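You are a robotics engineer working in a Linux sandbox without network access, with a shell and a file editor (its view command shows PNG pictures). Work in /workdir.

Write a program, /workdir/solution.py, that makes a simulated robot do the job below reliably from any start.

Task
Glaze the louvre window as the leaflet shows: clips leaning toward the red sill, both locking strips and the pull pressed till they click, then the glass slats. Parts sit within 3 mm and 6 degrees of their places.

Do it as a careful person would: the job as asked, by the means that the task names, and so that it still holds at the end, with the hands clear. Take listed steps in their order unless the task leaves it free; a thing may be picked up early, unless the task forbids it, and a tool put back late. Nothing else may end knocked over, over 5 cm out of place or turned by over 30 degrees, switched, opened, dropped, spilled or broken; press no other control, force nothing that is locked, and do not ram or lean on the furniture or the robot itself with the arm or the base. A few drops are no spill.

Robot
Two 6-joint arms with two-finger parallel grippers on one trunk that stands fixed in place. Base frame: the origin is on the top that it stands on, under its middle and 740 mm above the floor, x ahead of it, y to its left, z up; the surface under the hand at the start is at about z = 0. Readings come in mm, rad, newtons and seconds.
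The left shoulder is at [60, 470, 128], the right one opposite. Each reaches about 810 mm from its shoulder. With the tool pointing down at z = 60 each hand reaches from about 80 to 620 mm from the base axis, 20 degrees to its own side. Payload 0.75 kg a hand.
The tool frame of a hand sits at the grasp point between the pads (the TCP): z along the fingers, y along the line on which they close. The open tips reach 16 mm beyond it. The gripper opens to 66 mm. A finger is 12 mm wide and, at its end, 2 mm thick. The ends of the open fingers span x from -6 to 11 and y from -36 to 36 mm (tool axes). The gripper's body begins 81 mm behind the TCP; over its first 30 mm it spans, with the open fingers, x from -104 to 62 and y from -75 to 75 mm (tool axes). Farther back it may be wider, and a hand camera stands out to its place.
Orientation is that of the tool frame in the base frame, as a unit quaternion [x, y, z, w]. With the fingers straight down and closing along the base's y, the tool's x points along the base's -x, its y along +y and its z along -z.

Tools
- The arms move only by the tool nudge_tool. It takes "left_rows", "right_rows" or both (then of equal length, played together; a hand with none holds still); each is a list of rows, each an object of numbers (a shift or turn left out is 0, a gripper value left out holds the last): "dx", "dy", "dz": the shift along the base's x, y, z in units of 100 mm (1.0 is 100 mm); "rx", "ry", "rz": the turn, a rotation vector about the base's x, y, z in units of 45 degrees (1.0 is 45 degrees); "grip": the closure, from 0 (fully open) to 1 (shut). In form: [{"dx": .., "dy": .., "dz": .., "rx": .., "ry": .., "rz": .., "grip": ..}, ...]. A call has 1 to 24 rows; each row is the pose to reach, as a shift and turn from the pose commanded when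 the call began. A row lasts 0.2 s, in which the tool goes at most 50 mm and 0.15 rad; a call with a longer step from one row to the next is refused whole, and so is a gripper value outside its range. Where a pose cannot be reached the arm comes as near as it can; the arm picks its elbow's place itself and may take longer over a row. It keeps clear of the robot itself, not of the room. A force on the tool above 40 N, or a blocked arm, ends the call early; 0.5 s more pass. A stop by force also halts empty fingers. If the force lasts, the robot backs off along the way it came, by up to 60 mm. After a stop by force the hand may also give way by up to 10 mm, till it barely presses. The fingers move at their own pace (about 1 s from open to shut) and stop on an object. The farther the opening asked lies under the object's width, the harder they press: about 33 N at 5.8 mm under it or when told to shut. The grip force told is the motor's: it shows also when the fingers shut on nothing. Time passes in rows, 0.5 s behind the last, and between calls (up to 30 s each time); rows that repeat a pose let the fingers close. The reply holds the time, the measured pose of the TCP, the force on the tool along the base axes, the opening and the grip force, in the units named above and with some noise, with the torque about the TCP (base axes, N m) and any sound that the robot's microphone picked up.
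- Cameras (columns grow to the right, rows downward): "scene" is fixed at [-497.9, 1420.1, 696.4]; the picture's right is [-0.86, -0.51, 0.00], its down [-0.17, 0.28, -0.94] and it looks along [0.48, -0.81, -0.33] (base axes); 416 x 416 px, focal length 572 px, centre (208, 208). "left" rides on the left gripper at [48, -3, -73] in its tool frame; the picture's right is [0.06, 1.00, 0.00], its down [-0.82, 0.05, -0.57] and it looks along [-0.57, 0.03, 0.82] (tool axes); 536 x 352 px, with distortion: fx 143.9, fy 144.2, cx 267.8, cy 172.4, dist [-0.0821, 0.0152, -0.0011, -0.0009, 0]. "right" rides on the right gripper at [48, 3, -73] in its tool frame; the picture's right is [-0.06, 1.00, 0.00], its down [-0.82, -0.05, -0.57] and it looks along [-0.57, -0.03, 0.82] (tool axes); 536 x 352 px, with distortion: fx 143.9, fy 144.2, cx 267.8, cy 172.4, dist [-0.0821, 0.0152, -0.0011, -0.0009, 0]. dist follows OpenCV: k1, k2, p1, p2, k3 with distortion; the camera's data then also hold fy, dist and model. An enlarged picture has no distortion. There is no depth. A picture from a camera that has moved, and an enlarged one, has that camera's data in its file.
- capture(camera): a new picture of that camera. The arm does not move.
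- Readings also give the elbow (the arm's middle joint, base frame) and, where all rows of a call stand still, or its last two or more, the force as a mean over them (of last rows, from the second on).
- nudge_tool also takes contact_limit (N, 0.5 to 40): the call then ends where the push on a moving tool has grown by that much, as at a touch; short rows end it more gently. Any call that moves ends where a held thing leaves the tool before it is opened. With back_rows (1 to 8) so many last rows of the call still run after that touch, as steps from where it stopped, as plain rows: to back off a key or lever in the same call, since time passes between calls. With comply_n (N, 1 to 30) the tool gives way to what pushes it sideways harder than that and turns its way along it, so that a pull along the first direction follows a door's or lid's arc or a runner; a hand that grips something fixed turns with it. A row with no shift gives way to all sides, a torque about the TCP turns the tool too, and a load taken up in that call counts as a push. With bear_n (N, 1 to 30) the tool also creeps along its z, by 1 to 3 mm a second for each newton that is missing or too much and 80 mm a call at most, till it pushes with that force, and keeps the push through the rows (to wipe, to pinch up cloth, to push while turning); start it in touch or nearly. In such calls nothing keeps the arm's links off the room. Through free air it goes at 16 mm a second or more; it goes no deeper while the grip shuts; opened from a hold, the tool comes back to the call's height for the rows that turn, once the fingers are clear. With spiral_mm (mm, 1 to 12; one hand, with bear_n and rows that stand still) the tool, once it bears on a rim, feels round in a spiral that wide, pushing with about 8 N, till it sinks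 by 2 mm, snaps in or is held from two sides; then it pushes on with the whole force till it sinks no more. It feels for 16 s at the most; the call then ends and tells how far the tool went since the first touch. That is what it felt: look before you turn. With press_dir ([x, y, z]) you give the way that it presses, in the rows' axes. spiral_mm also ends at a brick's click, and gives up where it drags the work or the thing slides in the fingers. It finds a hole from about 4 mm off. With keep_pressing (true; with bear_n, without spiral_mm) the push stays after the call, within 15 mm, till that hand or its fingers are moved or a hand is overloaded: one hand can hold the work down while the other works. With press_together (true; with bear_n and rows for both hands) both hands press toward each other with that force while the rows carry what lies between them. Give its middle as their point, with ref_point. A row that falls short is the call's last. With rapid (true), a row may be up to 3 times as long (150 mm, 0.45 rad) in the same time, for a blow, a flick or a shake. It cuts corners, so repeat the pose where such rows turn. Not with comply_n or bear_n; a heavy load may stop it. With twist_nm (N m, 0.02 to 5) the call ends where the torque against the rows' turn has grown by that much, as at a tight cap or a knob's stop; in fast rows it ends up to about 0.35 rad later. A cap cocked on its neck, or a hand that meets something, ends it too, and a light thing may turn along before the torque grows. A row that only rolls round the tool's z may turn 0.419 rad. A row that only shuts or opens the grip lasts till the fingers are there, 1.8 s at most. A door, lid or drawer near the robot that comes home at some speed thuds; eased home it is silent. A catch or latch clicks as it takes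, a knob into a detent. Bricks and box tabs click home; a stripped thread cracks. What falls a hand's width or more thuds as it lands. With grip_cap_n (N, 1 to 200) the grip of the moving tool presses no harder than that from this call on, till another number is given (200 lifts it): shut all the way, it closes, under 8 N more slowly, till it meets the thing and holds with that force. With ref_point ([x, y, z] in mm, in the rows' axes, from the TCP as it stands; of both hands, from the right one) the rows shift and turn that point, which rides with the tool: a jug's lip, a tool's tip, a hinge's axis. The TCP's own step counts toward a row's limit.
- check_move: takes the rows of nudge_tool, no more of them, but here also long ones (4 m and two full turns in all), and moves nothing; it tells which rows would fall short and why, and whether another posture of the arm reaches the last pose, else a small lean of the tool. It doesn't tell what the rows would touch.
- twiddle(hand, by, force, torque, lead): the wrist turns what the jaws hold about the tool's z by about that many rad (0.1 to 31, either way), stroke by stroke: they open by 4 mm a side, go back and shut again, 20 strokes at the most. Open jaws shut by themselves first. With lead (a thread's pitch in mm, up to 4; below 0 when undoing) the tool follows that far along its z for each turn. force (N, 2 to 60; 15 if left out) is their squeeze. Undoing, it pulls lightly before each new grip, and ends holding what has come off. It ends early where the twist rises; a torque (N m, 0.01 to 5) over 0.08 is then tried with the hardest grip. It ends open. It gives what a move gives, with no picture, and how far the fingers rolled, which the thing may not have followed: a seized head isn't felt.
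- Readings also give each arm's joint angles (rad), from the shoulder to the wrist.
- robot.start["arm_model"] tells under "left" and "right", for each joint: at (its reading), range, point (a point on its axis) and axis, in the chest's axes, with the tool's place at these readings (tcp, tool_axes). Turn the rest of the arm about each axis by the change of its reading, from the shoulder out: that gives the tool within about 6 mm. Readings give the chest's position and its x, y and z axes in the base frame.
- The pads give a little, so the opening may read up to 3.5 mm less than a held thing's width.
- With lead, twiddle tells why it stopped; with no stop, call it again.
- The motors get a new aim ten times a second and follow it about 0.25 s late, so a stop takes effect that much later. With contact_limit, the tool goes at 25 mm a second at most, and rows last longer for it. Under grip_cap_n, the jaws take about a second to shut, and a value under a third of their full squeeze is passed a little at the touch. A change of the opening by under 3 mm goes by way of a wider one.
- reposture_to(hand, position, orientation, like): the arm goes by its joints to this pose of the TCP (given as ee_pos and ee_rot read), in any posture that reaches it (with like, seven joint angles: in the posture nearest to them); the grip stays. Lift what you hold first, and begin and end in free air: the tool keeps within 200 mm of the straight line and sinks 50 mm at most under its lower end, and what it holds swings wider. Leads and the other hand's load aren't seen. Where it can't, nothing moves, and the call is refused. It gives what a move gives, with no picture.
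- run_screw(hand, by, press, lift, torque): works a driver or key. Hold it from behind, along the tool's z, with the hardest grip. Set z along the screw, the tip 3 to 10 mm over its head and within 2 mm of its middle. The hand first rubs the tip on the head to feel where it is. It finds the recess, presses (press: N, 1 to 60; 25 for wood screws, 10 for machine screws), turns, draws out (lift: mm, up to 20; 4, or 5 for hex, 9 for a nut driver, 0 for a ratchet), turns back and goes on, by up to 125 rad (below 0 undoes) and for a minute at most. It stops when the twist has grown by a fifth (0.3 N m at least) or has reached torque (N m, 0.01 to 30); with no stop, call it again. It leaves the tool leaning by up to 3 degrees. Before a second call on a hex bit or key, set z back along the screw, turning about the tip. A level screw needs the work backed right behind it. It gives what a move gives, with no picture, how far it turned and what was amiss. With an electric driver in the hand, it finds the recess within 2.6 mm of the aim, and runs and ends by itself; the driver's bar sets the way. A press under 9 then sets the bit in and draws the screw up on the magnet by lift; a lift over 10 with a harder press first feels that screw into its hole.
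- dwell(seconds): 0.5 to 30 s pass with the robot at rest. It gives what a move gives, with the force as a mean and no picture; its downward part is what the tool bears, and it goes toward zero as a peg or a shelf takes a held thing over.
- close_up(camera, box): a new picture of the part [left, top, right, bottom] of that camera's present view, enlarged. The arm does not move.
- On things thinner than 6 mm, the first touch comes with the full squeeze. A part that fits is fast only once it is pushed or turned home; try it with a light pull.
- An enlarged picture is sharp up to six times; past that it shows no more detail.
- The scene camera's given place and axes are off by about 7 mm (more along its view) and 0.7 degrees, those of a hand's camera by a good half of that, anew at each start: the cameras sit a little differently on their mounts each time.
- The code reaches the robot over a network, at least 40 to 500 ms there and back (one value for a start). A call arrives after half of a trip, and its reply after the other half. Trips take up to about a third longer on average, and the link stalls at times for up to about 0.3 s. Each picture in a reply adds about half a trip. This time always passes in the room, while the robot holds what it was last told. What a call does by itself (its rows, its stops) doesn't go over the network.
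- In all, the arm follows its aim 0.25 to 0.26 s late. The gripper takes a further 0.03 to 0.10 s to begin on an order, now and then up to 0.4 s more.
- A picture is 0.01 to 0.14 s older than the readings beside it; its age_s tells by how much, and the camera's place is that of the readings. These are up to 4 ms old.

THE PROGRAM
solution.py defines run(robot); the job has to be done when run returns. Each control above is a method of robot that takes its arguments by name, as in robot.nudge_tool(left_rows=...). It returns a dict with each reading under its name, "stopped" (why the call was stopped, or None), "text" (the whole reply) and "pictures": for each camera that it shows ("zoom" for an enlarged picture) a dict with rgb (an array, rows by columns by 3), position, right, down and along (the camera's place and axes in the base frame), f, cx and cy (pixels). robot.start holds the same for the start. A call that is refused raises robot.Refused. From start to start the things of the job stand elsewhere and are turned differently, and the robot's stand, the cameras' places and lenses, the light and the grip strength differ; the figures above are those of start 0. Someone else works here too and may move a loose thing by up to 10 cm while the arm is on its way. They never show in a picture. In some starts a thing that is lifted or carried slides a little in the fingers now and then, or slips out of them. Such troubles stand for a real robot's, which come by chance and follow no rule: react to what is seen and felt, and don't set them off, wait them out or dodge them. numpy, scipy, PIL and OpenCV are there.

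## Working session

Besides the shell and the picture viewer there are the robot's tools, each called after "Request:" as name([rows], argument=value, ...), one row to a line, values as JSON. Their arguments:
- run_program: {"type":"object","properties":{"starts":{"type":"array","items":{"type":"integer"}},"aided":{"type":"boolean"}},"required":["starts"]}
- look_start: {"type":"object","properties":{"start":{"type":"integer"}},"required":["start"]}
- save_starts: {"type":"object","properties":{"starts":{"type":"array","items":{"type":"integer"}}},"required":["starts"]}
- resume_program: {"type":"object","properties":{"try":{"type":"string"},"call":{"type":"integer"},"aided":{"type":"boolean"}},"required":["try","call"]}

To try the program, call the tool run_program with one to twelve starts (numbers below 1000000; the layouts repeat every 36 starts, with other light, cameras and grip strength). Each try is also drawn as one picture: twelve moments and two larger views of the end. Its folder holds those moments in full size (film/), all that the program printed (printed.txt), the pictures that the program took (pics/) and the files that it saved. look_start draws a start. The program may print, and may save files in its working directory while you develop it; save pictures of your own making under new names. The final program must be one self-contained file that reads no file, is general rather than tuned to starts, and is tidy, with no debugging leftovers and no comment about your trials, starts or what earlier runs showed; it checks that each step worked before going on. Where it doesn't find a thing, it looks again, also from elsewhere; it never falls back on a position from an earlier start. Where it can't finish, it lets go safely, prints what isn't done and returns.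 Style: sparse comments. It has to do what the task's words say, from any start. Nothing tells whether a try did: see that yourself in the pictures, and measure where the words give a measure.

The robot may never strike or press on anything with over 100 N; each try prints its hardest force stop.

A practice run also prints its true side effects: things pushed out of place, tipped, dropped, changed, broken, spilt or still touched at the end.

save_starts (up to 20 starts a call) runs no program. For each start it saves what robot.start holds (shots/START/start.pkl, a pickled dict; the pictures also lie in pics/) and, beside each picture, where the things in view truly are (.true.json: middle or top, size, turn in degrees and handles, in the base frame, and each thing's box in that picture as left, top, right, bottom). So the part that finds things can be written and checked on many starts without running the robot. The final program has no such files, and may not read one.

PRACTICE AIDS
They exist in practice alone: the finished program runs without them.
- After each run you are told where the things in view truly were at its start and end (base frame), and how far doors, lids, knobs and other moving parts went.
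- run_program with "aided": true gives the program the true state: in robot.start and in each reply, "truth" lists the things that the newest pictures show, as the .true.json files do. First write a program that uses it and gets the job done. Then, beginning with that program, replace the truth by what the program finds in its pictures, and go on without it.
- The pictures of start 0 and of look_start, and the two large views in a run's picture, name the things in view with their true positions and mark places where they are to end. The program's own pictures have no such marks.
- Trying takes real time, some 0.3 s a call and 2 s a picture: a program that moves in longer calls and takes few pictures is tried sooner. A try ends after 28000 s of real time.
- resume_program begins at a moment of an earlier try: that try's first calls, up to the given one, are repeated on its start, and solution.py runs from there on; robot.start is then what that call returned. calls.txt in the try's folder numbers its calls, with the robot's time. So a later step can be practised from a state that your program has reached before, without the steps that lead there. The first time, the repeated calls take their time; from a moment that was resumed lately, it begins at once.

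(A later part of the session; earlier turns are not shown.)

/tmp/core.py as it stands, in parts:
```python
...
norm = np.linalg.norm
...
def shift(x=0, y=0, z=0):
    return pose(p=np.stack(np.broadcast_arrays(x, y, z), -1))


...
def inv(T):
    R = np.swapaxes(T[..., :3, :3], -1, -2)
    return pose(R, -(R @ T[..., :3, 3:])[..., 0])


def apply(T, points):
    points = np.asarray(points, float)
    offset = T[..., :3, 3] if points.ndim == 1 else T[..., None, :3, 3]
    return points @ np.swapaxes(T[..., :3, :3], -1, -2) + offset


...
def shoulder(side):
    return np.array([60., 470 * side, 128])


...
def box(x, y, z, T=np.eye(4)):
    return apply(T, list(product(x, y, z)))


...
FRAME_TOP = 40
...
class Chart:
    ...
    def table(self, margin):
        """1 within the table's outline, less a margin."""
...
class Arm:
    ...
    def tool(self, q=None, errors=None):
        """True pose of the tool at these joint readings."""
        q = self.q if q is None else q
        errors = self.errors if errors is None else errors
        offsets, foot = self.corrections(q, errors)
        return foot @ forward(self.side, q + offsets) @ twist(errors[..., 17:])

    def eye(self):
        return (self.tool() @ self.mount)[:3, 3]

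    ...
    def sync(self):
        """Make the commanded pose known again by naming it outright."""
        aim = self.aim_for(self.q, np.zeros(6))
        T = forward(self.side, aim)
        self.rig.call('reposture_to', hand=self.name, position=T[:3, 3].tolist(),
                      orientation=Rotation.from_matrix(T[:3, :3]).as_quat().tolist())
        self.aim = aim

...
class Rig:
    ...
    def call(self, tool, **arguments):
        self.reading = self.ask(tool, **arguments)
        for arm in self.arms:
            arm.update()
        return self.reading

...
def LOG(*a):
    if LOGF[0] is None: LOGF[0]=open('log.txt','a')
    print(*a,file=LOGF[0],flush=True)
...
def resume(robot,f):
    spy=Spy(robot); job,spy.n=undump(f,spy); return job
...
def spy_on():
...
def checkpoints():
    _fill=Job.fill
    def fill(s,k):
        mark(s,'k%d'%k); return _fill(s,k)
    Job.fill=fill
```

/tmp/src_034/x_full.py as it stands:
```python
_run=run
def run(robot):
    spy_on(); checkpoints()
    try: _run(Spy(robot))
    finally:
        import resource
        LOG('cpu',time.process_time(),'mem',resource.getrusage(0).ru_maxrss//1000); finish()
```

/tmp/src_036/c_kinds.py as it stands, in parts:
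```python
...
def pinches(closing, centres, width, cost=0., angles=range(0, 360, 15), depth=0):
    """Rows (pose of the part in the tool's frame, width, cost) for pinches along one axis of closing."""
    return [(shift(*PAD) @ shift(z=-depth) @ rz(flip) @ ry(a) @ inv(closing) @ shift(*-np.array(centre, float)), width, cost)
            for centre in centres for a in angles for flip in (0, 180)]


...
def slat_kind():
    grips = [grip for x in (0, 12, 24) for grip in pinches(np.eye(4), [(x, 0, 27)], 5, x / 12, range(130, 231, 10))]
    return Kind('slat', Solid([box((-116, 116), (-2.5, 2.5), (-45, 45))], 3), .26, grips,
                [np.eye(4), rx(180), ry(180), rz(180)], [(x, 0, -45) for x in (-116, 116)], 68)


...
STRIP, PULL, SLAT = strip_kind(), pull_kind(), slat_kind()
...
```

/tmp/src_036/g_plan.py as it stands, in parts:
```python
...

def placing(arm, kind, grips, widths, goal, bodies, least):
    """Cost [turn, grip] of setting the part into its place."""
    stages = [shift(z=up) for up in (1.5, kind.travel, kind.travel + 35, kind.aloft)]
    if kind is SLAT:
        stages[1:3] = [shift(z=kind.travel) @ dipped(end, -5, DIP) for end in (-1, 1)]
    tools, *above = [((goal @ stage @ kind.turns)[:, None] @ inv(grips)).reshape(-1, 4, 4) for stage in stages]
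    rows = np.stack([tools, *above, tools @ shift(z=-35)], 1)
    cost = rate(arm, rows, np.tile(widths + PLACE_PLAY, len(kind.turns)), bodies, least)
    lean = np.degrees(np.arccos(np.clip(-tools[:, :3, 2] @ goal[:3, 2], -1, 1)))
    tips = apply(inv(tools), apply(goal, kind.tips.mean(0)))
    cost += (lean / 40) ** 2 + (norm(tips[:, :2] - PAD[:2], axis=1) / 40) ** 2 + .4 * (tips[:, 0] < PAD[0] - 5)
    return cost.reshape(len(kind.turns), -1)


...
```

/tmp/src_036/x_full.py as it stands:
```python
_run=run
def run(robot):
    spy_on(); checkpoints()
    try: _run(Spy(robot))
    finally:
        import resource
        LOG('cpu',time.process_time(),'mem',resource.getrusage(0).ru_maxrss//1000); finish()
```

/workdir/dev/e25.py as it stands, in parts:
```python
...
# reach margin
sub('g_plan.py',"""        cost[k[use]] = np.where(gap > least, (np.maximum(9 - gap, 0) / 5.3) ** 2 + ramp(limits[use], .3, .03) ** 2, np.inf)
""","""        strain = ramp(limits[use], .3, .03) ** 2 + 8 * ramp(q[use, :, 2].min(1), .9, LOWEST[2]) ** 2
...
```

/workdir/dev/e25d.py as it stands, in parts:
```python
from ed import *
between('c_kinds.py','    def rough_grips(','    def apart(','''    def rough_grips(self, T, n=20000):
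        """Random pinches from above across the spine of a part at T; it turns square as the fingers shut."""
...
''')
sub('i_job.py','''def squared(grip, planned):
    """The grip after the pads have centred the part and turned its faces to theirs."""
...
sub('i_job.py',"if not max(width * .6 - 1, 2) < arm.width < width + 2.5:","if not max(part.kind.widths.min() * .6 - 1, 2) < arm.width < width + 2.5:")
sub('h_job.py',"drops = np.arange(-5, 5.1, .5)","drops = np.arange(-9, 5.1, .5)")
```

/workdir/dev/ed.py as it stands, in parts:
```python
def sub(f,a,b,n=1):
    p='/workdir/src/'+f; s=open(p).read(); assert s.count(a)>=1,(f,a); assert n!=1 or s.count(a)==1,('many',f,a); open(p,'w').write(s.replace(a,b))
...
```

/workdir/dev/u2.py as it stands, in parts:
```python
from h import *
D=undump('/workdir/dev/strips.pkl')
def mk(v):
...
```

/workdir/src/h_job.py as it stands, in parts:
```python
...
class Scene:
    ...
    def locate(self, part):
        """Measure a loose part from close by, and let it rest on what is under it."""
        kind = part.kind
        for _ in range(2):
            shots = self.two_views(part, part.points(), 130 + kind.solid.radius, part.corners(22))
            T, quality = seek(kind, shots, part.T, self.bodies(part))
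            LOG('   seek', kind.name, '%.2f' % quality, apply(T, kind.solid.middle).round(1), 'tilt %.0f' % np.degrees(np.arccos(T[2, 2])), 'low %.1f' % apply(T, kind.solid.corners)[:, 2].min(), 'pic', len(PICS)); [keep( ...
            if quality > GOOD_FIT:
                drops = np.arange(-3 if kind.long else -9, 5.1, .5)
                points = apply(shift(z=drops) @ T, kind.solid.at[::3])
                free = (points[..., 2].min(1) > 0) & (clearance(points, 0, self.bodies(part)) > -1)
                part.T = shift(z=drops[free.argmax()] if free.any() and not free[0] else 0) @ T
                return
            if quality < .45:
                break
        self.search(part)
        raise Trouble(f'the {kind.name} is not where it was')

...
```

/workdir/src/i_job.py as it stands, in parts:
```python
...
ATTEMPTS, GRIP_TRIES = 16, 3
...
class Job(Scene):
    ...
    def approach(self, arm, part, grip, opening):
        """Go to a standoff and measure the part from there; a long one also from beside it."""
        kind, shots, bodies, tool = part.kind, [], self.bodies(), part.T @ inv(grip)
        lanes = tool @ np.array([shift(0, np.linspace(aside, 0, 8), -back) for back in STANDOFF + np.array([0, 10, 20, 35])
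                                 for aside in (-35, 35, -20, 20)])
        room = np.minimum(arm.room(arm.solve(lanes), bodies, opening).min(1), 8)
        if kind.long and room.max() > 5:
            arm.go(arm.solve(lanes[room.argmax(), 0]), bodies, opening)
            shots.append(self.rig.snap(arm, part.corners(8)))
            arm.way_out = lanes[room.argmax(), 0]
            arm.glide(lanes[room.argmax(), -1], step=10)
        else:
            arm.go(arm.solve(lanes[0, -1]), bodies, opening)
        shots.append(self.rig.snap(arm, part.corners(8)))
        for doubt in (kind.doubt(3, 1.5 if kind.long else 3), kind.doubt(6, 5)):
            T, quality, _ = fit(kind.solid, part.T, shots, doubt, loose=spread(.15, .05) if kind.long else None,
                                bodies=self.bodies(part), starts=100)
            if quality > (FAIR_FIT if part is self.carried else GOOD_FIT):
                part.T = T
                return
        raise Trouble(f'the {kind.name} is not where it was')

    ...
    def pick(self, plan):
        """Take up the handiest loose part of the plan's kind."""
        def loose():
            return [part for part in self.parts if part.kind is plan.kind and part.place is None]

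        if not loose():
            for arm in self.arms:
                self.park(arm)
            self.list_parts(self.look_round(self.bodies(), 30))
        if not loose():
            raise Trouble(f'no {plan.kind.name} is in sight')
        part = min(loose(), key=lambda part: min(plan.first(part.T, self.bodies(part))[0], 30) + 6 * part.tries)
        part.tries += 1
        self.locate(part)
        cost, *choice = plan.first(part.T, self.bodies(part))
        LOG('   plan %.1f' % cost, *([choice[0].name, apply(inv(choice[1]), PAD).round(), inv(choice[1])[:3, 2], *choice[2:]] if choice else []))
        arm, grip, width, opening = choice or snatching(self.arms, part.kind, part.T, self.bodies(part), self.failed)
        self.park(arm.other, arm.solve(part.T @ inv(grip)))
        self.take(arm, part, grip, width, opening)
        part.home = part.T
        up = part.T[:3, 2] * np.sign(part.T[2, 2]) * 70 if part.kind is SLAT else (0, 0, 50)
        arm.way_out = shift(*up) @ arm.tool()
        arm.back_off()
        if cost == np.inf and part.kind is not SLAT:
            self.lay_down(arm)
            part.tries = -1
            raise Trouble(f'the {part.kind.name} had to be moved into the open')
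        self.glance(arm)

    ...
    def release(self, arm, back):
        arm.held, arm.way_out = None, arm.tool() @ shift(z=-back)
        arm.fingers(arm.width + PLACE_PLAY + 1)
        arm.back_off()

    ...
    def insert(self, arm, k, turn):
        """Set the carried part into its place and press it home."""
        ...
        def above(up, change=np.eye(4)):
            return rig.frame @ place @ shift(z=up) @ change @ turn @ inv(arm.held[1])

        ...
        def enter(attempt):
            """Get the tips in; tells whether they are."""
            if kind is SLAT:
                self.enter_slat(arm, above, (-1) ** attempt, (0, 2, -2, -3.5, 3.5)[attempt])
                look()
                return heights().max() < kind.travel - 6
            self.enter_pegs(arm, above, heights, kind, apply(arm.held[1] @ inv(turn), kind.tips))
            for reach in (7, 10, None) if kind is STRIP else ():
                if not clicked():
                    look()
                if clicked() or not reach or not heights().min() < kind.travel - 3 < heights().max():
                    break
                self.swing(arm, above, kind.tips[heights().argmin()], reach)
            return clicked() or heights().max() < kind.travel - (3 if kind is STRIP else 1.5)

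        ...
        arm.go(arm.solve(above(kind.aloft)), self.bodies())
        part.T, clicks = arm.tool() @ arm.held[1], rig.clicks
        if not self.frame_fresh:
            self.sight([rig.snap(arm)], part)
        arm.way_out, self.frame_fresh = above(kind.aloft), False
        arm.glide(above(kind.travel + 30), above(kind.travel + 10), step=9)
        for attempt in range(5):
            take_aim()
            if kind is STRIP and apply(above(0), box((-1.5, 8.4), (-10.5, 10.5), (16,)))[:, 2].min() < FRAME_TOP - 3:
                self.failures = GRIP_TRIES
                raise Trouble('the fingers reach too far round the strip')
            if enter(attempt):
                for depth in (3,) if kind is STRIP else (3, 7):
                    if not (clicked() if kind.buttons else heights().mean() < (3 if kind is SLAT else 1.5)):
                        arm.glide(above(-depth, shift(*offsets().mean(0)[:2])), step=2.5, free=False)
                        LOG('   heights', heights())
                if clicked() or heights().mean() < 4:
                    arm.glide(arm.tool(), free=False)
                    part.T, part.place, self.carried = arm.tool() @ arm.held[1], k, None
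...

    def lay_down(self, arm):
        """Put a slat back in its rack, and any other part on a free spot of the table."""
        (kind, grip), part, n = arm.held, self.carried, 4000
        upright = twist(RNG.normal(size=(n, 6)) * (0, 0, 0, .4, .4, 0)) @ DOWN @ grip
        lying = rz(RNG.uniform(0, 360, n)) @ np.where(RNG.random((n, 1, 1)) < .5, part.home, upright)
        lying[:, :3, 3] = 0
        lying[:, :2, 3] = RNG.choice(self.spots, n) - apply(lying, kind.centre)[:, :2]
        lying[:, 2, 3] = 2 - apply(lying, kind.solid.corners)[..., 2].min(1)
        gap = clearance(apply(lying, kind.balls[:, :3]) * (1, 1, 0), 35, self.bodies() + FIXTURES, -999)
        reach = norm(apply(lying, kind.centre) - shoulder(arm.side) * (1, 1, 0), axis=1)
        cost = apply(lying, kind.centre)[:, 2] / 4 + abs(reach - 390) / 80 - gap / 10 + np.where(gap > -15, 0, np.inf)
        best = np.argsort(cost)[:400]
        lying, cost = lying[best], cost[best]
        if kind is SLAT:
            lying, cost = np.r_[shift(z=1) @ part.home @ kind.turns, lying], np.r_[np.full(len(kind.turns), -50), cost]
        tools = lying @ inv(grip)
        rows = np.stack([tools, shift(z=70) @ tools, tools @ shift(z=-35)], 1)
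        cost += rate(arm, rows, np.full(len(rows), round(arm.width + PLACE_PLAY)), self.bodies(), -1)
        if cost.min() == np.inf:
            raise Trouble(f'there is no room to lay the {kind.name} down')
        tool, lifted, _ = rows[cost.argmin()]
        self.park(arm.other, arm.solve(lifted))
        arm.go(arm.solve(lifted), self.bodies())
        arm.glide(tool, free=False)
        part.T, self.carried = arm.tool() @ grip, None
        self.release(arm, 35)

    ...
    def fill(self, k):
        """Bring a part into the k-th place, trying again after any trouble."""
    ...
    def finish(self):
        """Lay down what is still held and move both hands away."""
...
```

```bash
cd /workdir; cat > /tmp/e.py <<'EOF'
import sys; sys.path.insert(0,'/workdir/dev')
from ed import *
sub('c_kinds.py','''    grips = [grip for x in (0, 12, 24) for grip in pinches(np.eye(4), [(x, 0, 27)], 5, x / 12, range(130, 231, 10))]
''','''    grips = [grip for x, z in product((0, 12, 24, 48), (11, 27))
             for grip in pinches(np.eye(4), [(x, 0, z)], 5, x / 12 + z / 16, range(130, 231, 10))]
''')
sub('g_plan.py','''def placing(arm''','''def overreach(grips):
    """How far the fingertips stand out under a strip, where they would land on the jamb."""
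    return -apply(inv(grips), box((-1.5, 8.4), (-10.5, 10.5), (16,)))[..., 2].min(-1)


def placing(arm''')
sub('g_plan.py','''    return cost.reshape(len(kind.turns), -1)
''','''    return np.where((kind is STRIP) & (overreach(grips) > 2), np.inf, cost.reshape(len(kind.turns), -1))
''')
sub('i_job.py','''            if kind is STRIP and apply(above(0), box((-1.5, 8.4), (-10.5, 10.5), (16,)))[:, 2].min() < FRAME_TOP - 3:
                self.failures = GRIP_TRIES
''','''            if kind is STRIP and overreach(arm.held[1]) > 3:
''')
sub('i_job.py','for aside in (-35, 35, -20, 20)])','for aside in (-60, 60, -35, 35, -20, 20)])')
sub('i_job.py','''        up = part.T[:3, 2] * np.sign(part.T[2, 2]) * 70 if part.kind is SLAT else (0, 0, 50)
        arm.way_out = shift(*up) @ arm.tool()
''','''        x, y, z = part.T[:3, 2] * np.sign(part.T[2, 2]) * 70 * (part.kind is SLAT)  # a slat slides out of its groove
        arm.way_out = shift(x, y, max(z, 50)) @ arm.tool()
''')
sub('i_job.py','''            self.lay_down(arm)
            part.tries = -1''','''            self.lay_down(arm, back=False)
            part.tries = -1''')
sub('i_job.py','''    def lay_down(self, arm):
        """Put a slat back in its rack, and any other part on a free spot of the table."""''','''    def lay_down(self, arm, back=True):
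        """Put the part on a free spot of the table; a long one rather back where it came from."""''')
sub('i_job.py','''        reach = norm(apply(lying, kind.centre) - shoulder(arm.side) * (1, 1, 0), axis=1)
        cost = apply(lying, kind.centre)[:, 2] / 4 + abs(reach - 390) / 80 - gap / 10 + np.where(gap > -15, 0, np.inf)
''','''        x, y, z = apply(lying, kind.centre).T
        reach = np.hypot(x - shoulder(arm.side)[0], y - shoulder(arm.side)[1])
        cost = z / 4 + abs(reach - 390) / 80 + abs(y) / 250 - gap / 10 + np.where(gap > -15, 0, np.inf)
''')
sub('i_job.py','''        if kind is SLAT:
            lying, cost = np.r_''','''        if kind.long and back:
            lying, cost = np.r_''')
sub('h_job.py','-9, 5.1, .5)','-9, 10.1, .5)')
EOF
python3 /tmp/e.py; grep -n "def approach" -A8 src/i_job.py | head -12
cat > src/x_tmp.py <<'EOF'
def run(robot):
    spy_on(); checkpoints()
    job=resume(robot,'/workdir/runs/036_start170/k11.pkl')
    job.parts=[p for p in job.parts if p.place is not None]
    job.rig.call('dwell',seconds=.5)
    for a in job.arms: a.sync()
    try:
        job.fill(11)
        job.finish(); print('done',job.rig.clicks)
    finally:
        LOG('cpu',time.process_time()); finish()
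EOF
./mk.sh x_tmp.py
```

```text
34:    def approach(self, arm, part, grip, opening):
35-        """Go to a standoff and measure the part from there; a long one also from beside it."""
36-        kind, shots, bodies, tool = part.kind, [], self.bodies(), part.T @ inv(grip)
37-        lanes = tool @ np.array([shift(0, np.linspace(aside, 0, 8), -back) for back in STANDOFF + np.array([0, 10, 20, 35])
38-                                 for aside in (-60, 60, -35, 35, -20, 20)])
39-        room = np.minimum(arm.room(arm.solve(lanes), bodies, opening).min(1), 8)
40-        if kind.long and room.max() > 5:
41-            arm.go(arm.solve(lanes[room.argmax(), 0]), bodies, opening)
42-            shots.append(self.rig.snap(arm, part.corners(8)))
2311 solution.py
```

Request:
resume_program(try="036_start170", call=545)

```text
start 170: the program ran to its end; ended at 1228 s after 71 calls; force stops 0; side effects: none; picture: runs/037_start170/film.png
truly, at the start (base frame, mm): louvre window frame middle [374.0, 106.0, 20.0], turned 170.0 degrees; slat clip middle [353.0, -382.0, 11.0], turned -45.0 degrees; slat clip middle [540.0, -169.0, 11.0], turned -107.0 degrees; slat clip middle [88.0, -166.0, 11.0], turned 178.0 degrees; slat clip middle [289.0, -420.0, 11.0], turned 67.0 degrees; slat clip middle [465.0, -322.0, 11.0], turned 163.0 degrees; slat clip middle [609.0, -317.0, 11.0], turned 97.0 degrees; glass slat middle [255.0, 415.0, 51.0], turned -90.0 degrees; glass slat middle [315.0, 415.0, 51.0], turned -90.0 degrees; glass slat middle [375.0, 415.0, 51.0], turned -90.0 degrees; locking strip middle [355.0, -108.0, 16.0], turned -90.0 degrees; locking strip middle [355.0, -162.0, 16.0], turned -90.0 degrees; brass pull middle [480.0, -259.0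, 18.0], turned -172.0 degrees; leaflet middle [689.0, 154.0, 133.0], turned -90.0 degrees
truly, at the end (base frame, mm): louvre window frame middle [376.0, 106.0, 20.0], turned 170.0 degrees; slat clip middle [504.0, 149.0, 52.0], turned 170.0 degrees; slat clip middle [491.0, 75.0, 52.0], turned 170.0 degrees; slat clip middle [478.0, 1.0, 52.0], turned 170.0 degrees; slat clip middle [257.0, 117.0, 52.0], turned 170.0 degrees; slat clip middle [270.0, 191.0, 52.0], turned 170.0 degrees; slat clip middle [244.0, 43.0, 52.0], turned 170.0 degrees; glass slat middle [388.0, 177.0, 63.0], turned 170.0 degrees; glass slat middle [375.0, 103.0, 63.0], turned 170.0 degrees; glass slat middle [362.0, 29.0, 63.0], turned 170.0 degrees; locking strip middle [507.0, 77.0, 42.0], turned -10.0 degrees; locking strip middle [243.0, 123.0, 42.0], turned -10.0 degrees; brass pull middle [397.0, 227.0, 49.0], turned -19.0 degrees
done 3
```

```bash
cd /workdir; cut -c1-160 runs/037_start170/log.txt; cat dev/u7.py | head -30
```

```text
== mark k11 call 506
> fill #506 t1085 cpu3 11
> pick #506 t1085 cpu3
   find slat 0.50 0.88 [400. 187.  82.]
> locate #533 t1134 cpu7 ('slat', [400.0, 187.0, 82.0])
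   seek slat 0.75 [401.1 186.5  79.3] tilt 44 low 2.4 pic 0
   plan 0.9 left [ 0.  0. 11.] [-0.  0. -1.] 5 18
   #542 l approach w17.9 z126.4 miss [-0.6  0.2 -0.6] [-0.1  0.1  0.1] F [ 1. -1.  4.]
   fit approach slat q 0.81 d [-0.3  -0.46 -1.12] [-0.2  -0.65 -0.12] pic 2
   #544 l grasp w17.9 z103.5 miss [0.3 1.  0.3] [-0.2 -0.3 -0. ] F [-7.  5.  1.]
   #545 l settle w17.9 z97.3 miss [0.3 0.2 0.5] [-0.1 -0.1  0.1] F [-7.  5.  1.]
   #546 l grasp w17.9 z86.1 miss [-0.1  0.8 -0. ] [-0.2 -0.1  0.1] F [-6.  5.  2.]
   width 4.5 of 5.0
   #548 l back_off w4.5 z138.9 miss [2.  1.9 2. ] [ 0.1 -0.9 -0.6] F [11. -6. -4.]
> bring #548 t1170 cpu8
   bring left [0.]
> insert #548 t1170 cpu8 left 11
!!  no free path for the left arm
> recover #548 t1170 cpu9
   examine 0.94 [ 1.64 -0.2  -0.31 -0.49 -2.02  0.98] pic 4
> bring #552 t1178 cpu10
   bring left [2.01]
> insert #552 t1178 cpu10 left 11
   sight left True 0.63 [-0.34 -1.17 -0.93 -0.2  -0.08  0.07]
   #556 l insert w4.5 z139.1 miss [-0.7  0.9 -0.6] [ 0.  -0.1  0.1] F [ 2. -0.  3.]
> watch #556 t1191 cpu10 right ('slat', [401.0, 235.0, 155.0])
   sight left True 0.86 [-1.28 -0.39  0.52  0.01  0.45  0.18]
   sight right True 0.80 [-0.34  0.48 -0.44 -0.35 -0.13  0.  ]
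   fit check_grip slat q 0.91 d [-0.26 -0.15  0.2 ] [-0.09 -0.37 -0.1 ] pic 6
   tips [[2.3, -0.4, 78.4], [2.2, -4.4, 76.1]]
   #560 l enter_slat w4.5 z147.2 miss [-1.   0.6 -0.9] [-0.1  0.3  0. ] F [12. -5. -1.]
   #561 l settle w4.5 z142.6 miss [-1.3  0.8 -0.4] [-0.2  0.1 -0. ] F [1. 1. 2.]
   #562 l settle w4.5 z142.4 miss [-0.8  0.1 -0.6] [-0.1  0.3 -0.1] F [-10.   3.  -5.]
   #564 l enter_slat w4.5 z119.2 miss [-0.3 -0.1 -0.3] [-0.  0.  0.] F [-11.   4.  -2.]
   sight left True 0.81 [-0.08  0.33 -0.89 -0.04  0.09 -0.06]
   sight right True 0.84 [-0.29 -0.1  -0.16 -0.09 -0.04  0.06]
   fit check_grip slat q 0.92 d [ 0.16 -0.12  0.61] [-0.33 -0.07 -0.09] pic 8
   tips [[0.2, 0.1, 53.2], [0.2, 0.0, 52.9]]
   #567 l insert w4.5 z72.7 miss [0.4 1.7 1.8] [ 0.3  0.  -0. ] F [1. 2. 7.]
   heights [-0.56 -0.52]
   #568 l insert w4.5 z72.9 miss [-0.1  0.1  0.2] [ 0.1  0.1 -0.1] F [-1.  1. -3.]
   #570 l back_off w12.5 z103.3 miss [-0.3 -0.1  0.9] [ 0.1 -0.2  0.2] F [-1. -0. -6.]
> lock #570 t1220 cpu11
> inspect #570 t1220 cpu11 ('slat', [391.0, 177.0, 63.0])
   sight left True 0.80 [ 0.04 -0.92 -0.56 -0.11  0.06 -0.05]
   sight right True 0.80 [-0.36 -0.21 -0.22 -0.07 -0.06  0.03]
END 11 0.87 off 1.2 apart 1.7 turned 0.7 [-0.46  0.67  0.86 -0.72  0.03 -0.02] 3 pic 10
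> finish #572 t1220 cpu11
cpu 11.390930767
import re,glob,numpy as np,collections
rows=[]
for f in sorted(glob.glob('/workdir/runs/0[2-9][0-9]_*/log.txt')):
    if int(f.split('/')[-2][:3])<27: continue
    k=None
    for l in open(f):
        m=re.match(r'> insert .* (\d+)$',l)
        if m: k=int(m.group(1)); att=0
        if l.startswith(('> fill','> recover')): k=None
        if k is None: continue
        m=re.match(r'   fit check_grip .* q (\S+)',l)
        if m: q=float(m.group(1))
        m=re.match(r'   (heights|wiggled) \[([^\]]*)\]',l)
        if m and k in (0,1,2,3,4,5,8):
            h=float(m.group(2)); tr=22 if k<6 else 9
            if m.group(1)=='heights' and ('enter_pegs' in prev or ' enter ' in prev): rows.append([f.split('/')[-2],k,att,q,0,h<tr-2.2]); att+=1
            elif m.group(1)=='wiggled': rows[-1][4]+=1; rows[-1][5]=h<tr-2.2
        prev=l
for name,ks in (('white',(0,1,2)),('black',(3,4,5)),('pull',(8,))):
    for first in (True,False):
        r=[x for x in rows if x[1] in ks and (x[2]==0)==first]
        print(name,'first' if first else 'later',sorted(collections.Counter((x[4],x[5]) for x in r).items()))
r=[x for x in rows if x[1]<6 and x[2]==0]
for lo,hi in ((.6,.68),(.68,.74),(.74,.8),(.8,.86),(.86,1.1)):
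    s=[x for x in r if lo<=x[3]<hi]; print(lo,len(s),'direct %.2f'%np.mean([x[4]==0 for x in s]),'ok %.2f'%np.mean([x[5] for x in s]))
print([(x[0],x[1],x[2],x[3]) for x in rows if not x[5]])
```

```bash
cd /workdir; cat > /tmp/e.py <<'EOF'
import sys; sys.path.insert(0,'/workdir/dev')
from ed import *
sub('i_job.py','''        arm.held, arm.way_out = None, arm.tool() @ shift(z=-back)
''','''        arm.held, arm.way_out = None, arm.tool() @ shift(z=-back - 18 * (arm.held[0] is SLAT))
''')
EOF
python3 /tmp/e.py; ./mk.sh x_full.py; rm -rf /tmp/src_038; cp -r src /tmp/src_038; df -h /workdir | tail -1
```

```text
2307 solution.py
/dev/vda        252G  5.2G   77G   7% /
```

Request:
run_program(starts=[176,177,178,179,208,184,181,185,186,190])

```text
start 176: the program ran to its end; ended at 1028 s after 519 calls; force stops 0; side effects: none; picture: runs/038_start176/film.png
truly, at the start (base frame, mm): louvre window frame middle [357.0, 153.0, 20.0], turned -95.0 degrees; slat clip middle [510.0, -279.0, 11.0], turned -83.0 degrees; slat clip middle [487.0, -215.0, 11.0], turned 103.0 degrees; slat clip middle [270.0, -262.0, 16.0], turned 42.0 degrees; slat clip middle [44.0, -285.0, 11.0], turned -127.0 degrees; slat clip middle [609.0, -193.0, 11.0], turned -60.0 degrees; slat clip middle [335.0, -377.0, 11.0], turned -15.0 degrees; glass slat middle [255.0, 465.0, 51.0], turned -90.0 degrees; glass slat middle [315.0, 465.0, 51.0], turned -90.0 degrees; glass slat middle [375.0, 465.0, 51.0], turned -90.0 degrees; locking strip middle [355.0, -58.0, 16.0], turned -90.0 degrees; locking strip middle [500.0, -115.0, 14.0], turned 91.0 degrees; brass pull middle [79.0, 11.0, 18.0], turned 9.0 degrees; leaflet middle [681.0, 233.0, 133.0], turned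 -90.0 degrees
truly, at the end (base frame, mm): louvre window frame middle [359.0, 152.0, 20.0], turned -95.0 degrees; slat clip middle [380.0, 269.0, 52.0], turned -95.0 degrees; slat clip middle [305.0, 276.0, 52.0], turned -96.0 degrees; slat clip middle [454.0, 262.0, 52.0], turned -95.0 degrees; slat clip middle [357.0, 32.0, 52.0], turned -95.0 degrees; slat clip middle [432.0, 25.0, 52.0], turned -95.0 degrees; slat clip middle [283.0, 39.0, 52.0], turned -95.0 degrees; glass slat middle [286.0, 158.0, 63.0], turned 85.0 degrees; glass slat middle [361.0, 151.0, 63.0], turned -95.0 degrees; glass slat middle [436.0, 144.0, 63.0], turned 85.0 degrees; locking strip middle [377.0, 284.0, 42.0], turned -95.0 degrees; locking strip middle [352.0, 18.0, 42.0], turned 85.0 degrees; brass pull middle [236.0, 163.0, 49.0], turned 81.0 degrees
The window is glazed.

start 177: the program ran to its end; ended at 1177 s after 542 calls; force stops 0; side effects: none; picture: runs/038_start177/film.png
truly, at the start (base frame, mm): louvre window frame middle [402.0, 12.0, 20.0], turned -90.0 degrees; slat clip middle [426.0, -253.0, 13.0], turned 162.0 degrees; slat clip middle [114.0, -292.0, 11.0], turned -28.0 degrees; slat clip middle [336.0, -402.0, 16.0], turned 62.0 degrees; slat clip middle [277.0, -255.0, 21.0], turned 88.0 degrees; slat clip middle [506.0, -408.0, 11.0], turned -7.0 degrees; slat clip middle [406.0, -373.0, 13.0], turned 82.0 degrees; glass slat middle [255.0, 315.0, 51.0], turned -90.0 degrees; glass slat middle [315.0, 315.0, 51.0], turned -90.0 degrees; glass slat middle [375.0, 315.0, 51.0], turned -90.0 degrees; locking strip middle [398.0, -200.0, 16.0], turned -86.0 degrees; locking strip middle [345.0, -502.0, 10.0], turned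 -80.0 degrees; brass pull middle [578.0, -333.0, 18.0], turned -40.0 degrees; leaflet middle [693.0, 2.0, 133.0], turned -89.0 degrees
truly, at the end (base frame, mm): louvre window frame middle [402.0, 11.0, 20.0], turned -90.0 degrees; slat clip middle [413.0, 130.0, 52.0], turned -91.0 degrees; slat clip middle [338.0, 131.0, 52.0], turned -91.0 degrees; slat clip middle [488.0, 129.0, 52.0], turned -91.0 degrees; slat clip middle [336.0, -107.0, 52.0], turned -90.0 degrees; slat clip middle [411.0, -108.0, 52.0], turned -90.0 degrees; slat clip middle [486.0, -108.0, 52.0], turned -90.0 degrees; glass slat middle [330.0, 12.0, 63.0], turned 90.0 degrees; glass slat middle [480.0, 10.0, 63.0], turned 90.0 degrees; glass slat middle [405.0, 11.0, 63.0], turned 90.0 degrees; locking strip middle [409.0, 145.0, 42.0], turned 90.0 degrees; locking strip middle [407.0, -123.0, 42.0], turned -90.0 degrees; brass pull middle [279.0, 12.0, 49.0], turned -66.0 degrees
The window is glazed.

start 178: the program ran to its end; ended at 1485 s after 597 calls; force stops 0; side effects: none; picture: runs/038_start178/film.png
truly, at the start (base frame, mm): louvre window frame middle [331.0, 108.0, 20.0], turned -86.0 degrees; slat clip middle [81.0, -202.0, 11.0], turned -43.0 degrees; slat clip middle [343.0, -431.0, 11.0], turned 36.0 degrees; slat clip middle [87.0, -342.0, 11.0], turned 81.0 degrees; slat clip middle [533.0, -189.0, 15.0], turned -179.0 degrees; slat clip middle [363.0, -318.0, 16.0], turned 19.0 degrees; slat clip middle [558.0, -88.0, 11.0], turned 103.0 degrees; glass slat middle [255.0, 415.0, 51.0], turned -90.0 degrees; glass slat middle [315.0, 415.0, 51.0], turned -90.0 degrees; glass slat middle [375.0, 415.0, 51.0], turned -90.0 degrees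; locking strip middle [355.0, -108.0, 16.0], turned -90.0 degrees; locking strip middle [355.0, -162.0, 16.0], turned -90.0 degrees; brass pull middle [529.0, -38.0, 18.0], turned -89.0 degrees; leaflet middle [692.0, 74.0, 133.0], turned -89.0 degrees
truly, at the end (base frame, mm): louvre window frame middle [336.0, 108.0, 20.0], turned -86.0 degrees; slat clip middle [338.0, 227.0, 52.0], turned -86.0 degrees; slat clip middle [263.0, 222.0, 52.0], turned -86.0 degrees; slat clip middle [413.0, 233.0, 52.0], turned -86.0 degrees; slat clip middle [354.0, -10.0, 52.0], turned -86.0 degrees; slat clip middle [429.0, -5.0, 52.0], turned -86.0 degrees; slat clip middle [279.0, -15.0, 52.0], turned -86.0 degrees; glass slat middle [264.0, 103.0, 63.0], turned -86.0 degrees; glass slat middle [338.0, 108.0, 63.0], turned 94.0 degrees; glass slat middle [413.0, 114.0, 63.0], turned 94.0 degrees; locking strip middle [351.0, -25.0, 42.0], turned 94.0 degrees; locking strip middle [333.0, 242.0, 42.0], turned 94.0 degrees; brass pull middle [213.0, 100.0, 49.0], turned -67.0 degrees
The window is glazed.

start 179: the program ran to its end; ended at 1248 s after 561 calls; force stops 0; side effects: none; picture: runs/038_start179/film.png
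truly, at the start (base frame, mm): louvre window frame middle [389.0, 4.0, 20.0], turned -83.0 degrees; slat clip middle [299.0, -497.0, 11.0], turned 119.0 degrees; slat clip middle [499.0, -364.0, 11.0], turned -99.0 degrees; slat clip middle [387.0, -359.0, 16.0], turned -125.0 degrees; slat clip middle [318.0, -441.0, 15.0], turned 83.0 degrees; slat clip middle [566.0, -250.0, 11.0], turned -159.0 degrees; slat clip middle [453.0, -453.0, 13.0], turned -175.0 degrees; glass slat middle [255.0, 315.0, 51.0], turned -90.0 degrees; glass slat middle [315.0, 315.0, 51.0], turned -90.0 degrees; glass slat middle [375.0, 315.0, 51.0], turned -90.0 degrees; locking strip middle [99.0, -199.0, 10.0], turned -26.0 degrees; locking strip middle [355.0, -262.0, 16.0], turned -90.0 degrees; brass pull middle [230.0, -202.0, 18.0], turned -10.0 degrees; leaflet middle [688.0, 26.0, 133.0], turned -92.0 degrees
truly, at the end (base frame, mm): louvre window frame middle [390.0, 3.0, 20.0], turned -84.0 degrees; slat clip middle [386.0, 122.0, 52.0], turned -84.0 degrees; slat clip middle [312.0, 114.0, 52.0], turned -84.0 degrees; slat clip middle [461.0, 131.0, 52.0], turned -84.0 degrees; slat clip middle [487.0, -106.0, 52.0], turned -83.0 degrees; slat clip middle [338.0, -122.0, 52.0], turned -84.0 degrees; slat clip middle [413.0, -114.0, 52.0], turned -83.0 degrees; glass slat middle [318.0, -4.0, 63.0], turned 96.0 degrees; glass slat middle [392.0, 3.0, 63.0], turned 96.0 degrees; glass slat middle [467.0, 12.0, 63.0], turned -84.0 degrees; locking strip middle [381.0, 137.0, 42.0], turned 96.0 degrees; locking strip middle [411.0, -129.0, 42.0], turned 96.0 degrees; brass pull middle [267.0, -11.0, 49.0], turned 4.0 degrees
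The window is glazed.

start 208: the program ran to its end; ended at 1251 s after 629 calls; force stops 0; side effects: none; picture: runs/038_start208/film.png
truly, at the start (base frame, mm): louvre window frame middle [346.0, 102.0, 20.0], turned 1.0 degrees; slat clip middle [413.0, -316.0, 12.0], turned 56.0 degrees; slat clip middle [318.0, -210.0, 15.0], turned 102.0 degrees; slat clip middle [148.0, -252.0, 11.0], turned -68.0 degrees; slat clip middle [128.0, -121.0, 11.0], turned -60.0 degrees; slat clip middle [156.0, -355.0, 11.0], turned -6.0 degrees; slat clip middle [615.0, -238.0, 11.0], turned -20.0 degrees; glass slat middle [255.0, 415.0, 51.0], turned -90.0 degrees; glass slat middle [315.0, 415.0, 51.0], turned -90.0 degrees; glass slat middle [375.0, 415.0, 51.0], turned -90.0 degrees; locking strip middle [355.0, -108.0, 16.0], turned -90.0 degrees; locking strip middle [355.0, -162.0, 16.0], turned -90.0 degrees; brass pull middle [302.0, -411.0, 18.0], turned -27.0 degrees; leaflet middle [684.0, 65.0, 133.0], turned -92.0 degrees
truly, at the end (base frame, mm): louvre window frame middle [346.0, 102.0, 20.0], turned 2.0 degrees; slat clip middle [227.0, 109.0, 52.0], turned 1.0 degrees; slat clip middle [225.0, 184.0, 52.0], turned 1.0 degrees; slat clip middle [230.0, 34.0, 52.0], turned 1.0 degrees; slat clip middle [467.0, 41.0, 52.0], turned 2.0 degrees; slat clip middle [465.0, 115.0, 52.0], turned 2.0 degrees; slat clip middle [463.0, 190.0, 52.0], turned 2.0 degrees; glass slat middle [349.0, 30.0, 63.0], turned -178.0 degrees; glass slat middle [346.0, 105.0, 63.0], turned -178.0 degrees; glass slat middle [344.0, 180.0, 63.0], turned 2.0 degrees; locking strip middle [212.0, 105.0, 42.0], turned 2.0 degrees; locking strip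 middle [480.0, 112.0, 42.0], turned 2.0 degrees; brass pull middle [350.0, -21.0, 49.0], turned 174.0 degrees
The window is glazed.

start 184: the program ran to its end; ended at 918 s after 480 calls; force stops 0; side effects: none; picture: runs/038_start184/film.png
truly, at the start (base frame, mm): louvre window frame middle [385.0, 167.0, 20.0], turned -180.0 degrees; slat clip middle [91.0, -284.0, 11.0], turned 5.0 degrees; slat clip middle [475.0, -210.0, 11.0], turned 160.0 degrees; slat clip middle [147.0, -172.0, 11.0], turned -110.0 degrees; slat clip middle [413.0, -195.0, 13.0], turned 139.0 degrees; slat clip middle [302.0, -372.0, 11.0], turned -87.0 degrees; slat clip middle [127.0, 29.0, 11.0], turned 35.0 degrees; glass slat middle [255.0, 465.0, 51.0], turned -90.0 degrees; glass slat middle [315.0, 465.0, 51.0], turned -90.0 degrees; glass slat middle [375.0, 465.0, 51.0], turned -90.0 degrees; locking strip middle [355.0, -58.0, 16.0], turned -90.0 degrees; locking strip middle [355.0, -112.0, 16.0], turned -90.0 degrees; brass pull middle [508.0, -14.0, 18.0], turned -171.0 degrees; leaflet middle [678.0, 143.0, 133.0], turned -93.0 degrees
truly, at the end (base frame, mm): louvre window frame middle [386.0, 167.0, 20.0], turned -180.0 degrees; slat clip middle [505.0, 157.0, 52.0], turned -180.0 degrees; slat clip middle [506.0, 82.0, 52.0], turned -180.0 degrees; slat clip middle [505.0, 232.0, 52.0], turned 179.0 degrees; slat clip middle [268.0, 81.0, 52.0], turned -180.0 degrees; slat clip middle [268.0, 156.0, 52.0], turned -180.0 degrees; slat clip middle [268.0, 231.0, 52.0], turned -180.0 degrees; glass slat middle [387.0, 239.0, 63.0], turned -180.0 degrees; glass slat middle [387.0, 164.0, 63.0], turned -180.0 degrees; glass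 slat middle [387.0, 89.0, 63.0], turned -180.0 degrees; locking strip middle [520.0, 161.0, 42.0], turned -180.0 degrees; locking strip middle [252.0, 160.0, 42.0], turned 0.0 degrees; brass pull middle [386.0, 290.0, 49.0], turned -107.0 degrees
The window is glazed.

start 181: the program ran to its end; ended at 1207 s after 546 calls; force stops 0; side effects: none; picture: runs/038_start181/film.png
truly, at the start (base frame, mm): louvre window frame middle [278.0, 143.0, 20.0], turned -89.0 degrees; slat clip middle [60.0, -332.0, 11.0], turned -72.0 degrees; slat clip middle [493.0, -221.0, 11.0], turned 92.0 degrees; slat clip middle [322.0, -196.0, 27.0], turned 108.0 degrees; slat clip middle [547.0, -296.0, 11.0], turned 96.0 degrees; slat clip middle [69.0, -206.0, 11.0], turned 69.0 degrees; slat clip middle [270.0, -409.0, 11.0], turned -73.0 degrees; glass slat middle [205.0, 465.0, 51.0], turned -90.0 degrees; glass slat middle [265.0, 465.0, 51.0], turned -90.0 degrees; glass slat middle [325.0, 465.0, 51.0], turned -90.0 degrees; locking strip middle [305.0, -58.0, 16.0], turned -90.0 degrees; locking strip middle [305.0, -112.0, 16.0], turned -90.0 degrees; brass pull middle [469.0, 16.0, 18.0], turned -87.0 degrees; leaflet middle [626.0, 172.0, 133.0], turned -90.0 degrees
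truly, at the end (base frame, mm): louvre window frame middle [280.0, 141.0, 20.0], turned -89.0 degrees; slat clip middle [363.0, 261.0, 52.0], turned -89.0 degrees; slat clip middle [213.0, 258.0, 52.0], turned -89.0 degrees; slat clip middle [288.0, 260.0, 52.0], turned -89.0 degrees; slat clip middle [367.0, 23.0, 52.0], turned -89.0 degrees; slat clip middle [217.0, 21.0, 52.0], turned -89.0 degrees; slat clip middle [292.0, 22.0, 52.0], turned -89.0 degrees; glass slat middle [208.0, 139.0, 63.0], turned 91.0 degrees; glass slat middle [282.0, 141.0, 63.0], turned 91.0 degrees; glass slat middle [357.0, 142.0, 63.0], turned 91.0 degrees; locking strip middle [284.0, 275.0, 42.0], turned -89.0 degrees; locking strip middle [288.0, 7.0, 42.0], turned 91.0 degrees; brass pull middle [157.0, 139.0, 49.0], turned 5.0 degrees
The window is glazed.

start 185: the program ran to its end; ended at 1266 s after 590 calls; force stops 1, the hardest at 42 N; side effects: louvre glass1 is still touched; picture: runs/038_start185/film.png
truly, at the start (base frame, mm): louvre window frame middle [370.0, 151.0, 20.0], turned 87.0 degrees; slat clip middle [494.0, -189.0, 13.0], turned -6.0 degrees; slat clip middle [466.0, -242.0, 13.0], turned -155.0 degrees; slat clip middle [141.0, -245.0, 11.0], turned -38.0 degrees; slat clip middle [65.0, -322.0, 11.0], turned -87.0 degrees; slat clip middle [128.0, -128.0, 11.0], turned 33.0 degrees; slat clip middle [205.0, -253.0, 14.0], turned -50.0 degrees; glass slat middle [205.0, 465.0, 51.0], turned -90.0 degrees; glass slat middle [265.0, 465.0, 51.0], turned -90.0 degrees; glass slat middle [325.0, 465.0, 51.0], turned -90.0 degrees; locking strip middle [305.0, -58.0, 16.0], turned -90.0 degrees; locking strip middle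 [400.0, -108.0, 16.0], turned -88.0 degrees; brass pull middle [340.0, -356.0, 18.0], turned 57.0 degrees; leaflet middle [641.0, 159.0, 133.0], turned -89.0 degrees
truly, at the end (base frame, mm): louvre window frame middle [370.0, 151.0, 20.0], turned 87.0 degrees; slat clip middle [353.0, 33.0, 52.0], turned 87.0 degrees; slat clip middle [278.0, 37.0, 52.0], turned 87.0 degrees; slat clip middle [428.0, 29.0, 52.0], turned 86.0 degrees; slat clip middle [292.0, 275.0, 52.0], turned 87.0 degrees; slat clip middle [441.0, 266.0, 52.0], turned 87.0 degrees; slat clip middle [367.0, 270.0, 52.0], turned 87.0 degrees; glass slat middle [328.0, 502.0, 292.0], turned 175.0 degrees; glass slat middle [367.0, 151.0, 63.0], turned -93.0 degrees; glass slat middle [292.0, 156.0, 63.0], turned -93.0 degrees; locking strip middle [356.0, 18.0, 42.0], turned -93.0 degrees; locking strip middle [372.0, 285.0, 42.0], turned -93.0 degrees; brass pull middle [493.0, 144.0, 49.0], turned 80.0 degrees
Stopped: the slat is not made out in the hand. Not fitted: slat
the left arm stopped: stopped in row 10 (left hand): the force on the tool passed its limit at 42 N (the readings are from after the stop); the commanded pose is now the measured one

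start 186: the program ran to its end; ended at 1174 s after 613 calls; force stops 0; side effects: none; picture: runs/038_start186/film.png
truly, at the start (base frame, mm): louvre window frame middle [356.0, 185.0, 20.0], turned 180.0 degrees; slat clip middle [211.0, -202.0, 12.0], turned -128.0 degrees; slat clip middle [160.0, -21.0, 11.0], turned -147.0 degrees; slat clip middle [425.0, 8.0, 29.0], turned 175.0 degrees; slat clip middle [201.0, -351.0, 11.0], turned -70.0 degrees; slat clip middle [357.0, -112.0, 13.0], turned -132.0 degrees; slat clip middle [128.0, -150.0, 11.0], turned 24.0 degrees; glass slat middle [255.0, 465.0, 51.0], turned -90.0 degrees; glass slat middle [315.0, 465.0, 51.0], turned -90.0 degrees; glass slat middle [375.0, 465.0, 51.0], turned -90.0 degrees; locking strip middle [355.0, -58.0, 16.0], turned -90.0 degrees; locking strip middle [592.0, -220.0, 10.0], turned 109.0 degrees; brass pull middle [459.0, -311.0, 18.0], turned -76.0 degrees; leaflet middle [659.0, 136.0, 133.0], turned -86.0 degrees
truly, at the end (base frame, mm): louvre window frame middle [358.0, 181.0, 20.0], turned -180.0 degrees; slat clip middle [477.0, 96.0, 52.0], turned 180.0 degrees; slat clip middle [477.0, 171.0, 52.0], turned 180.0 degrees; slat clip middle [478.0, 246.0, 52.0], turned 180.0 degrees; slat clip middle [240.0, 95.0, 52.0], turned -180.0 degrees; slat clip middle [240.0, 245.0, 52.0], turned 180.0 degrees; slat clip middle [240.0, 170.0, 52.0], turned -180.0 degrees; glass slat middle [359.0, 253.0, 63.0], turned -180.0 degrees; glass slat middle [359.0, 178.0, 63.0], turned -180.0 degrees; glass slat middle [359.0, 103.0, 63.0], turned -180.0 degrees; locking strip middle [492.0, 175.0, 42.0], turned -180.0 degrees; locking strip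 middle [224.0, 174.0, 42.0], turned 180.0 degrees; brass pull middle [358.0, 304.0, 49.0], turned 113.0 degrees
The window is glazed.

start 190: the program ran to its end; ended at 928 s after 487 calls; force stops 0; side effects: none; picture: runs/038_start190/film.png
truly, at the start (base frame, mm): louvre window frame middle [371.0, -25.0, 20.0], turned 179.0 degrees; slat clip middle [333.0, -384.0, 14.0], turned -80.0 degrees; slat clip middle [228.0, -513.0, 11.0], turned -50.0 degrees; slat clip middle [606.0, -353.0, 11.0], turned 116.0 degrees; slat clip middle [405.0, -508.0, 11.0], turned 127.0 degrees; slat clip middle [66.0, -120.0, 11.0], turned -102.0 degrees; slat clip middle [479.0, -387.0, 11.0], turned -52.0 degrees; glass slat middle [255.0, 315.0, 51.0], turned -90.0 degrees; glass slat middle [315.0, 315.0, 51.0], turned -90.0 degrees; glass slat middle [375.0, 315.0, 51.0], turned -90.0 degrees; locking strip middle [355.0, -208.0, 16.0], turned -90.0 degrees; locking strip middle [355.0, -262.0, 16.0], turned -90.0 degrees; brass pull middle [71.0, -228.0, 18.0], turned -102.0 degrees; leaflet middle [687.0, -97.0, 133.0], turned -88.0 degrees
truly, at the end (base frame, mm): louvre window frame middle [371.0, -26.0, 20.0], turned 179.0 degrees; slat clip middle [491.0, 38.0, 52.0], turned 179.0 degrees; slat clip middle [490.0, -37.0, 52.0], turned 179.0 degrees; slat clip middle [489.0, -112.0, 52.0], turned 179.0 degrees; slat clip middle [253.0, 41.0, 52.0], turned 179.0 degrees; slat clip middle [251.0, -109.0, 52.0], turned 179.0 degrees; slat clip middle [253.0, -34.0, 52.0], turned 179.0 degrees; glass slat middle [372.0, 47.0, 63.0], turned 179.0 degrees; glass slat middle [370.0, -103.0, 63.0], turned -1.0 degrees; glass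 slat middle [372.0, -28.0, 63.0], turned -1.0 degrees; locking strip middle [237.0, -30.0, 42.0], turned -1.0 degrees; locking strip middle [505.0, -33.0, 42.0], turned -1.0 degrees; brass pull middle [373.0, 97.0, 49.0], turned 132.0 degrees
The window is glazed.
```

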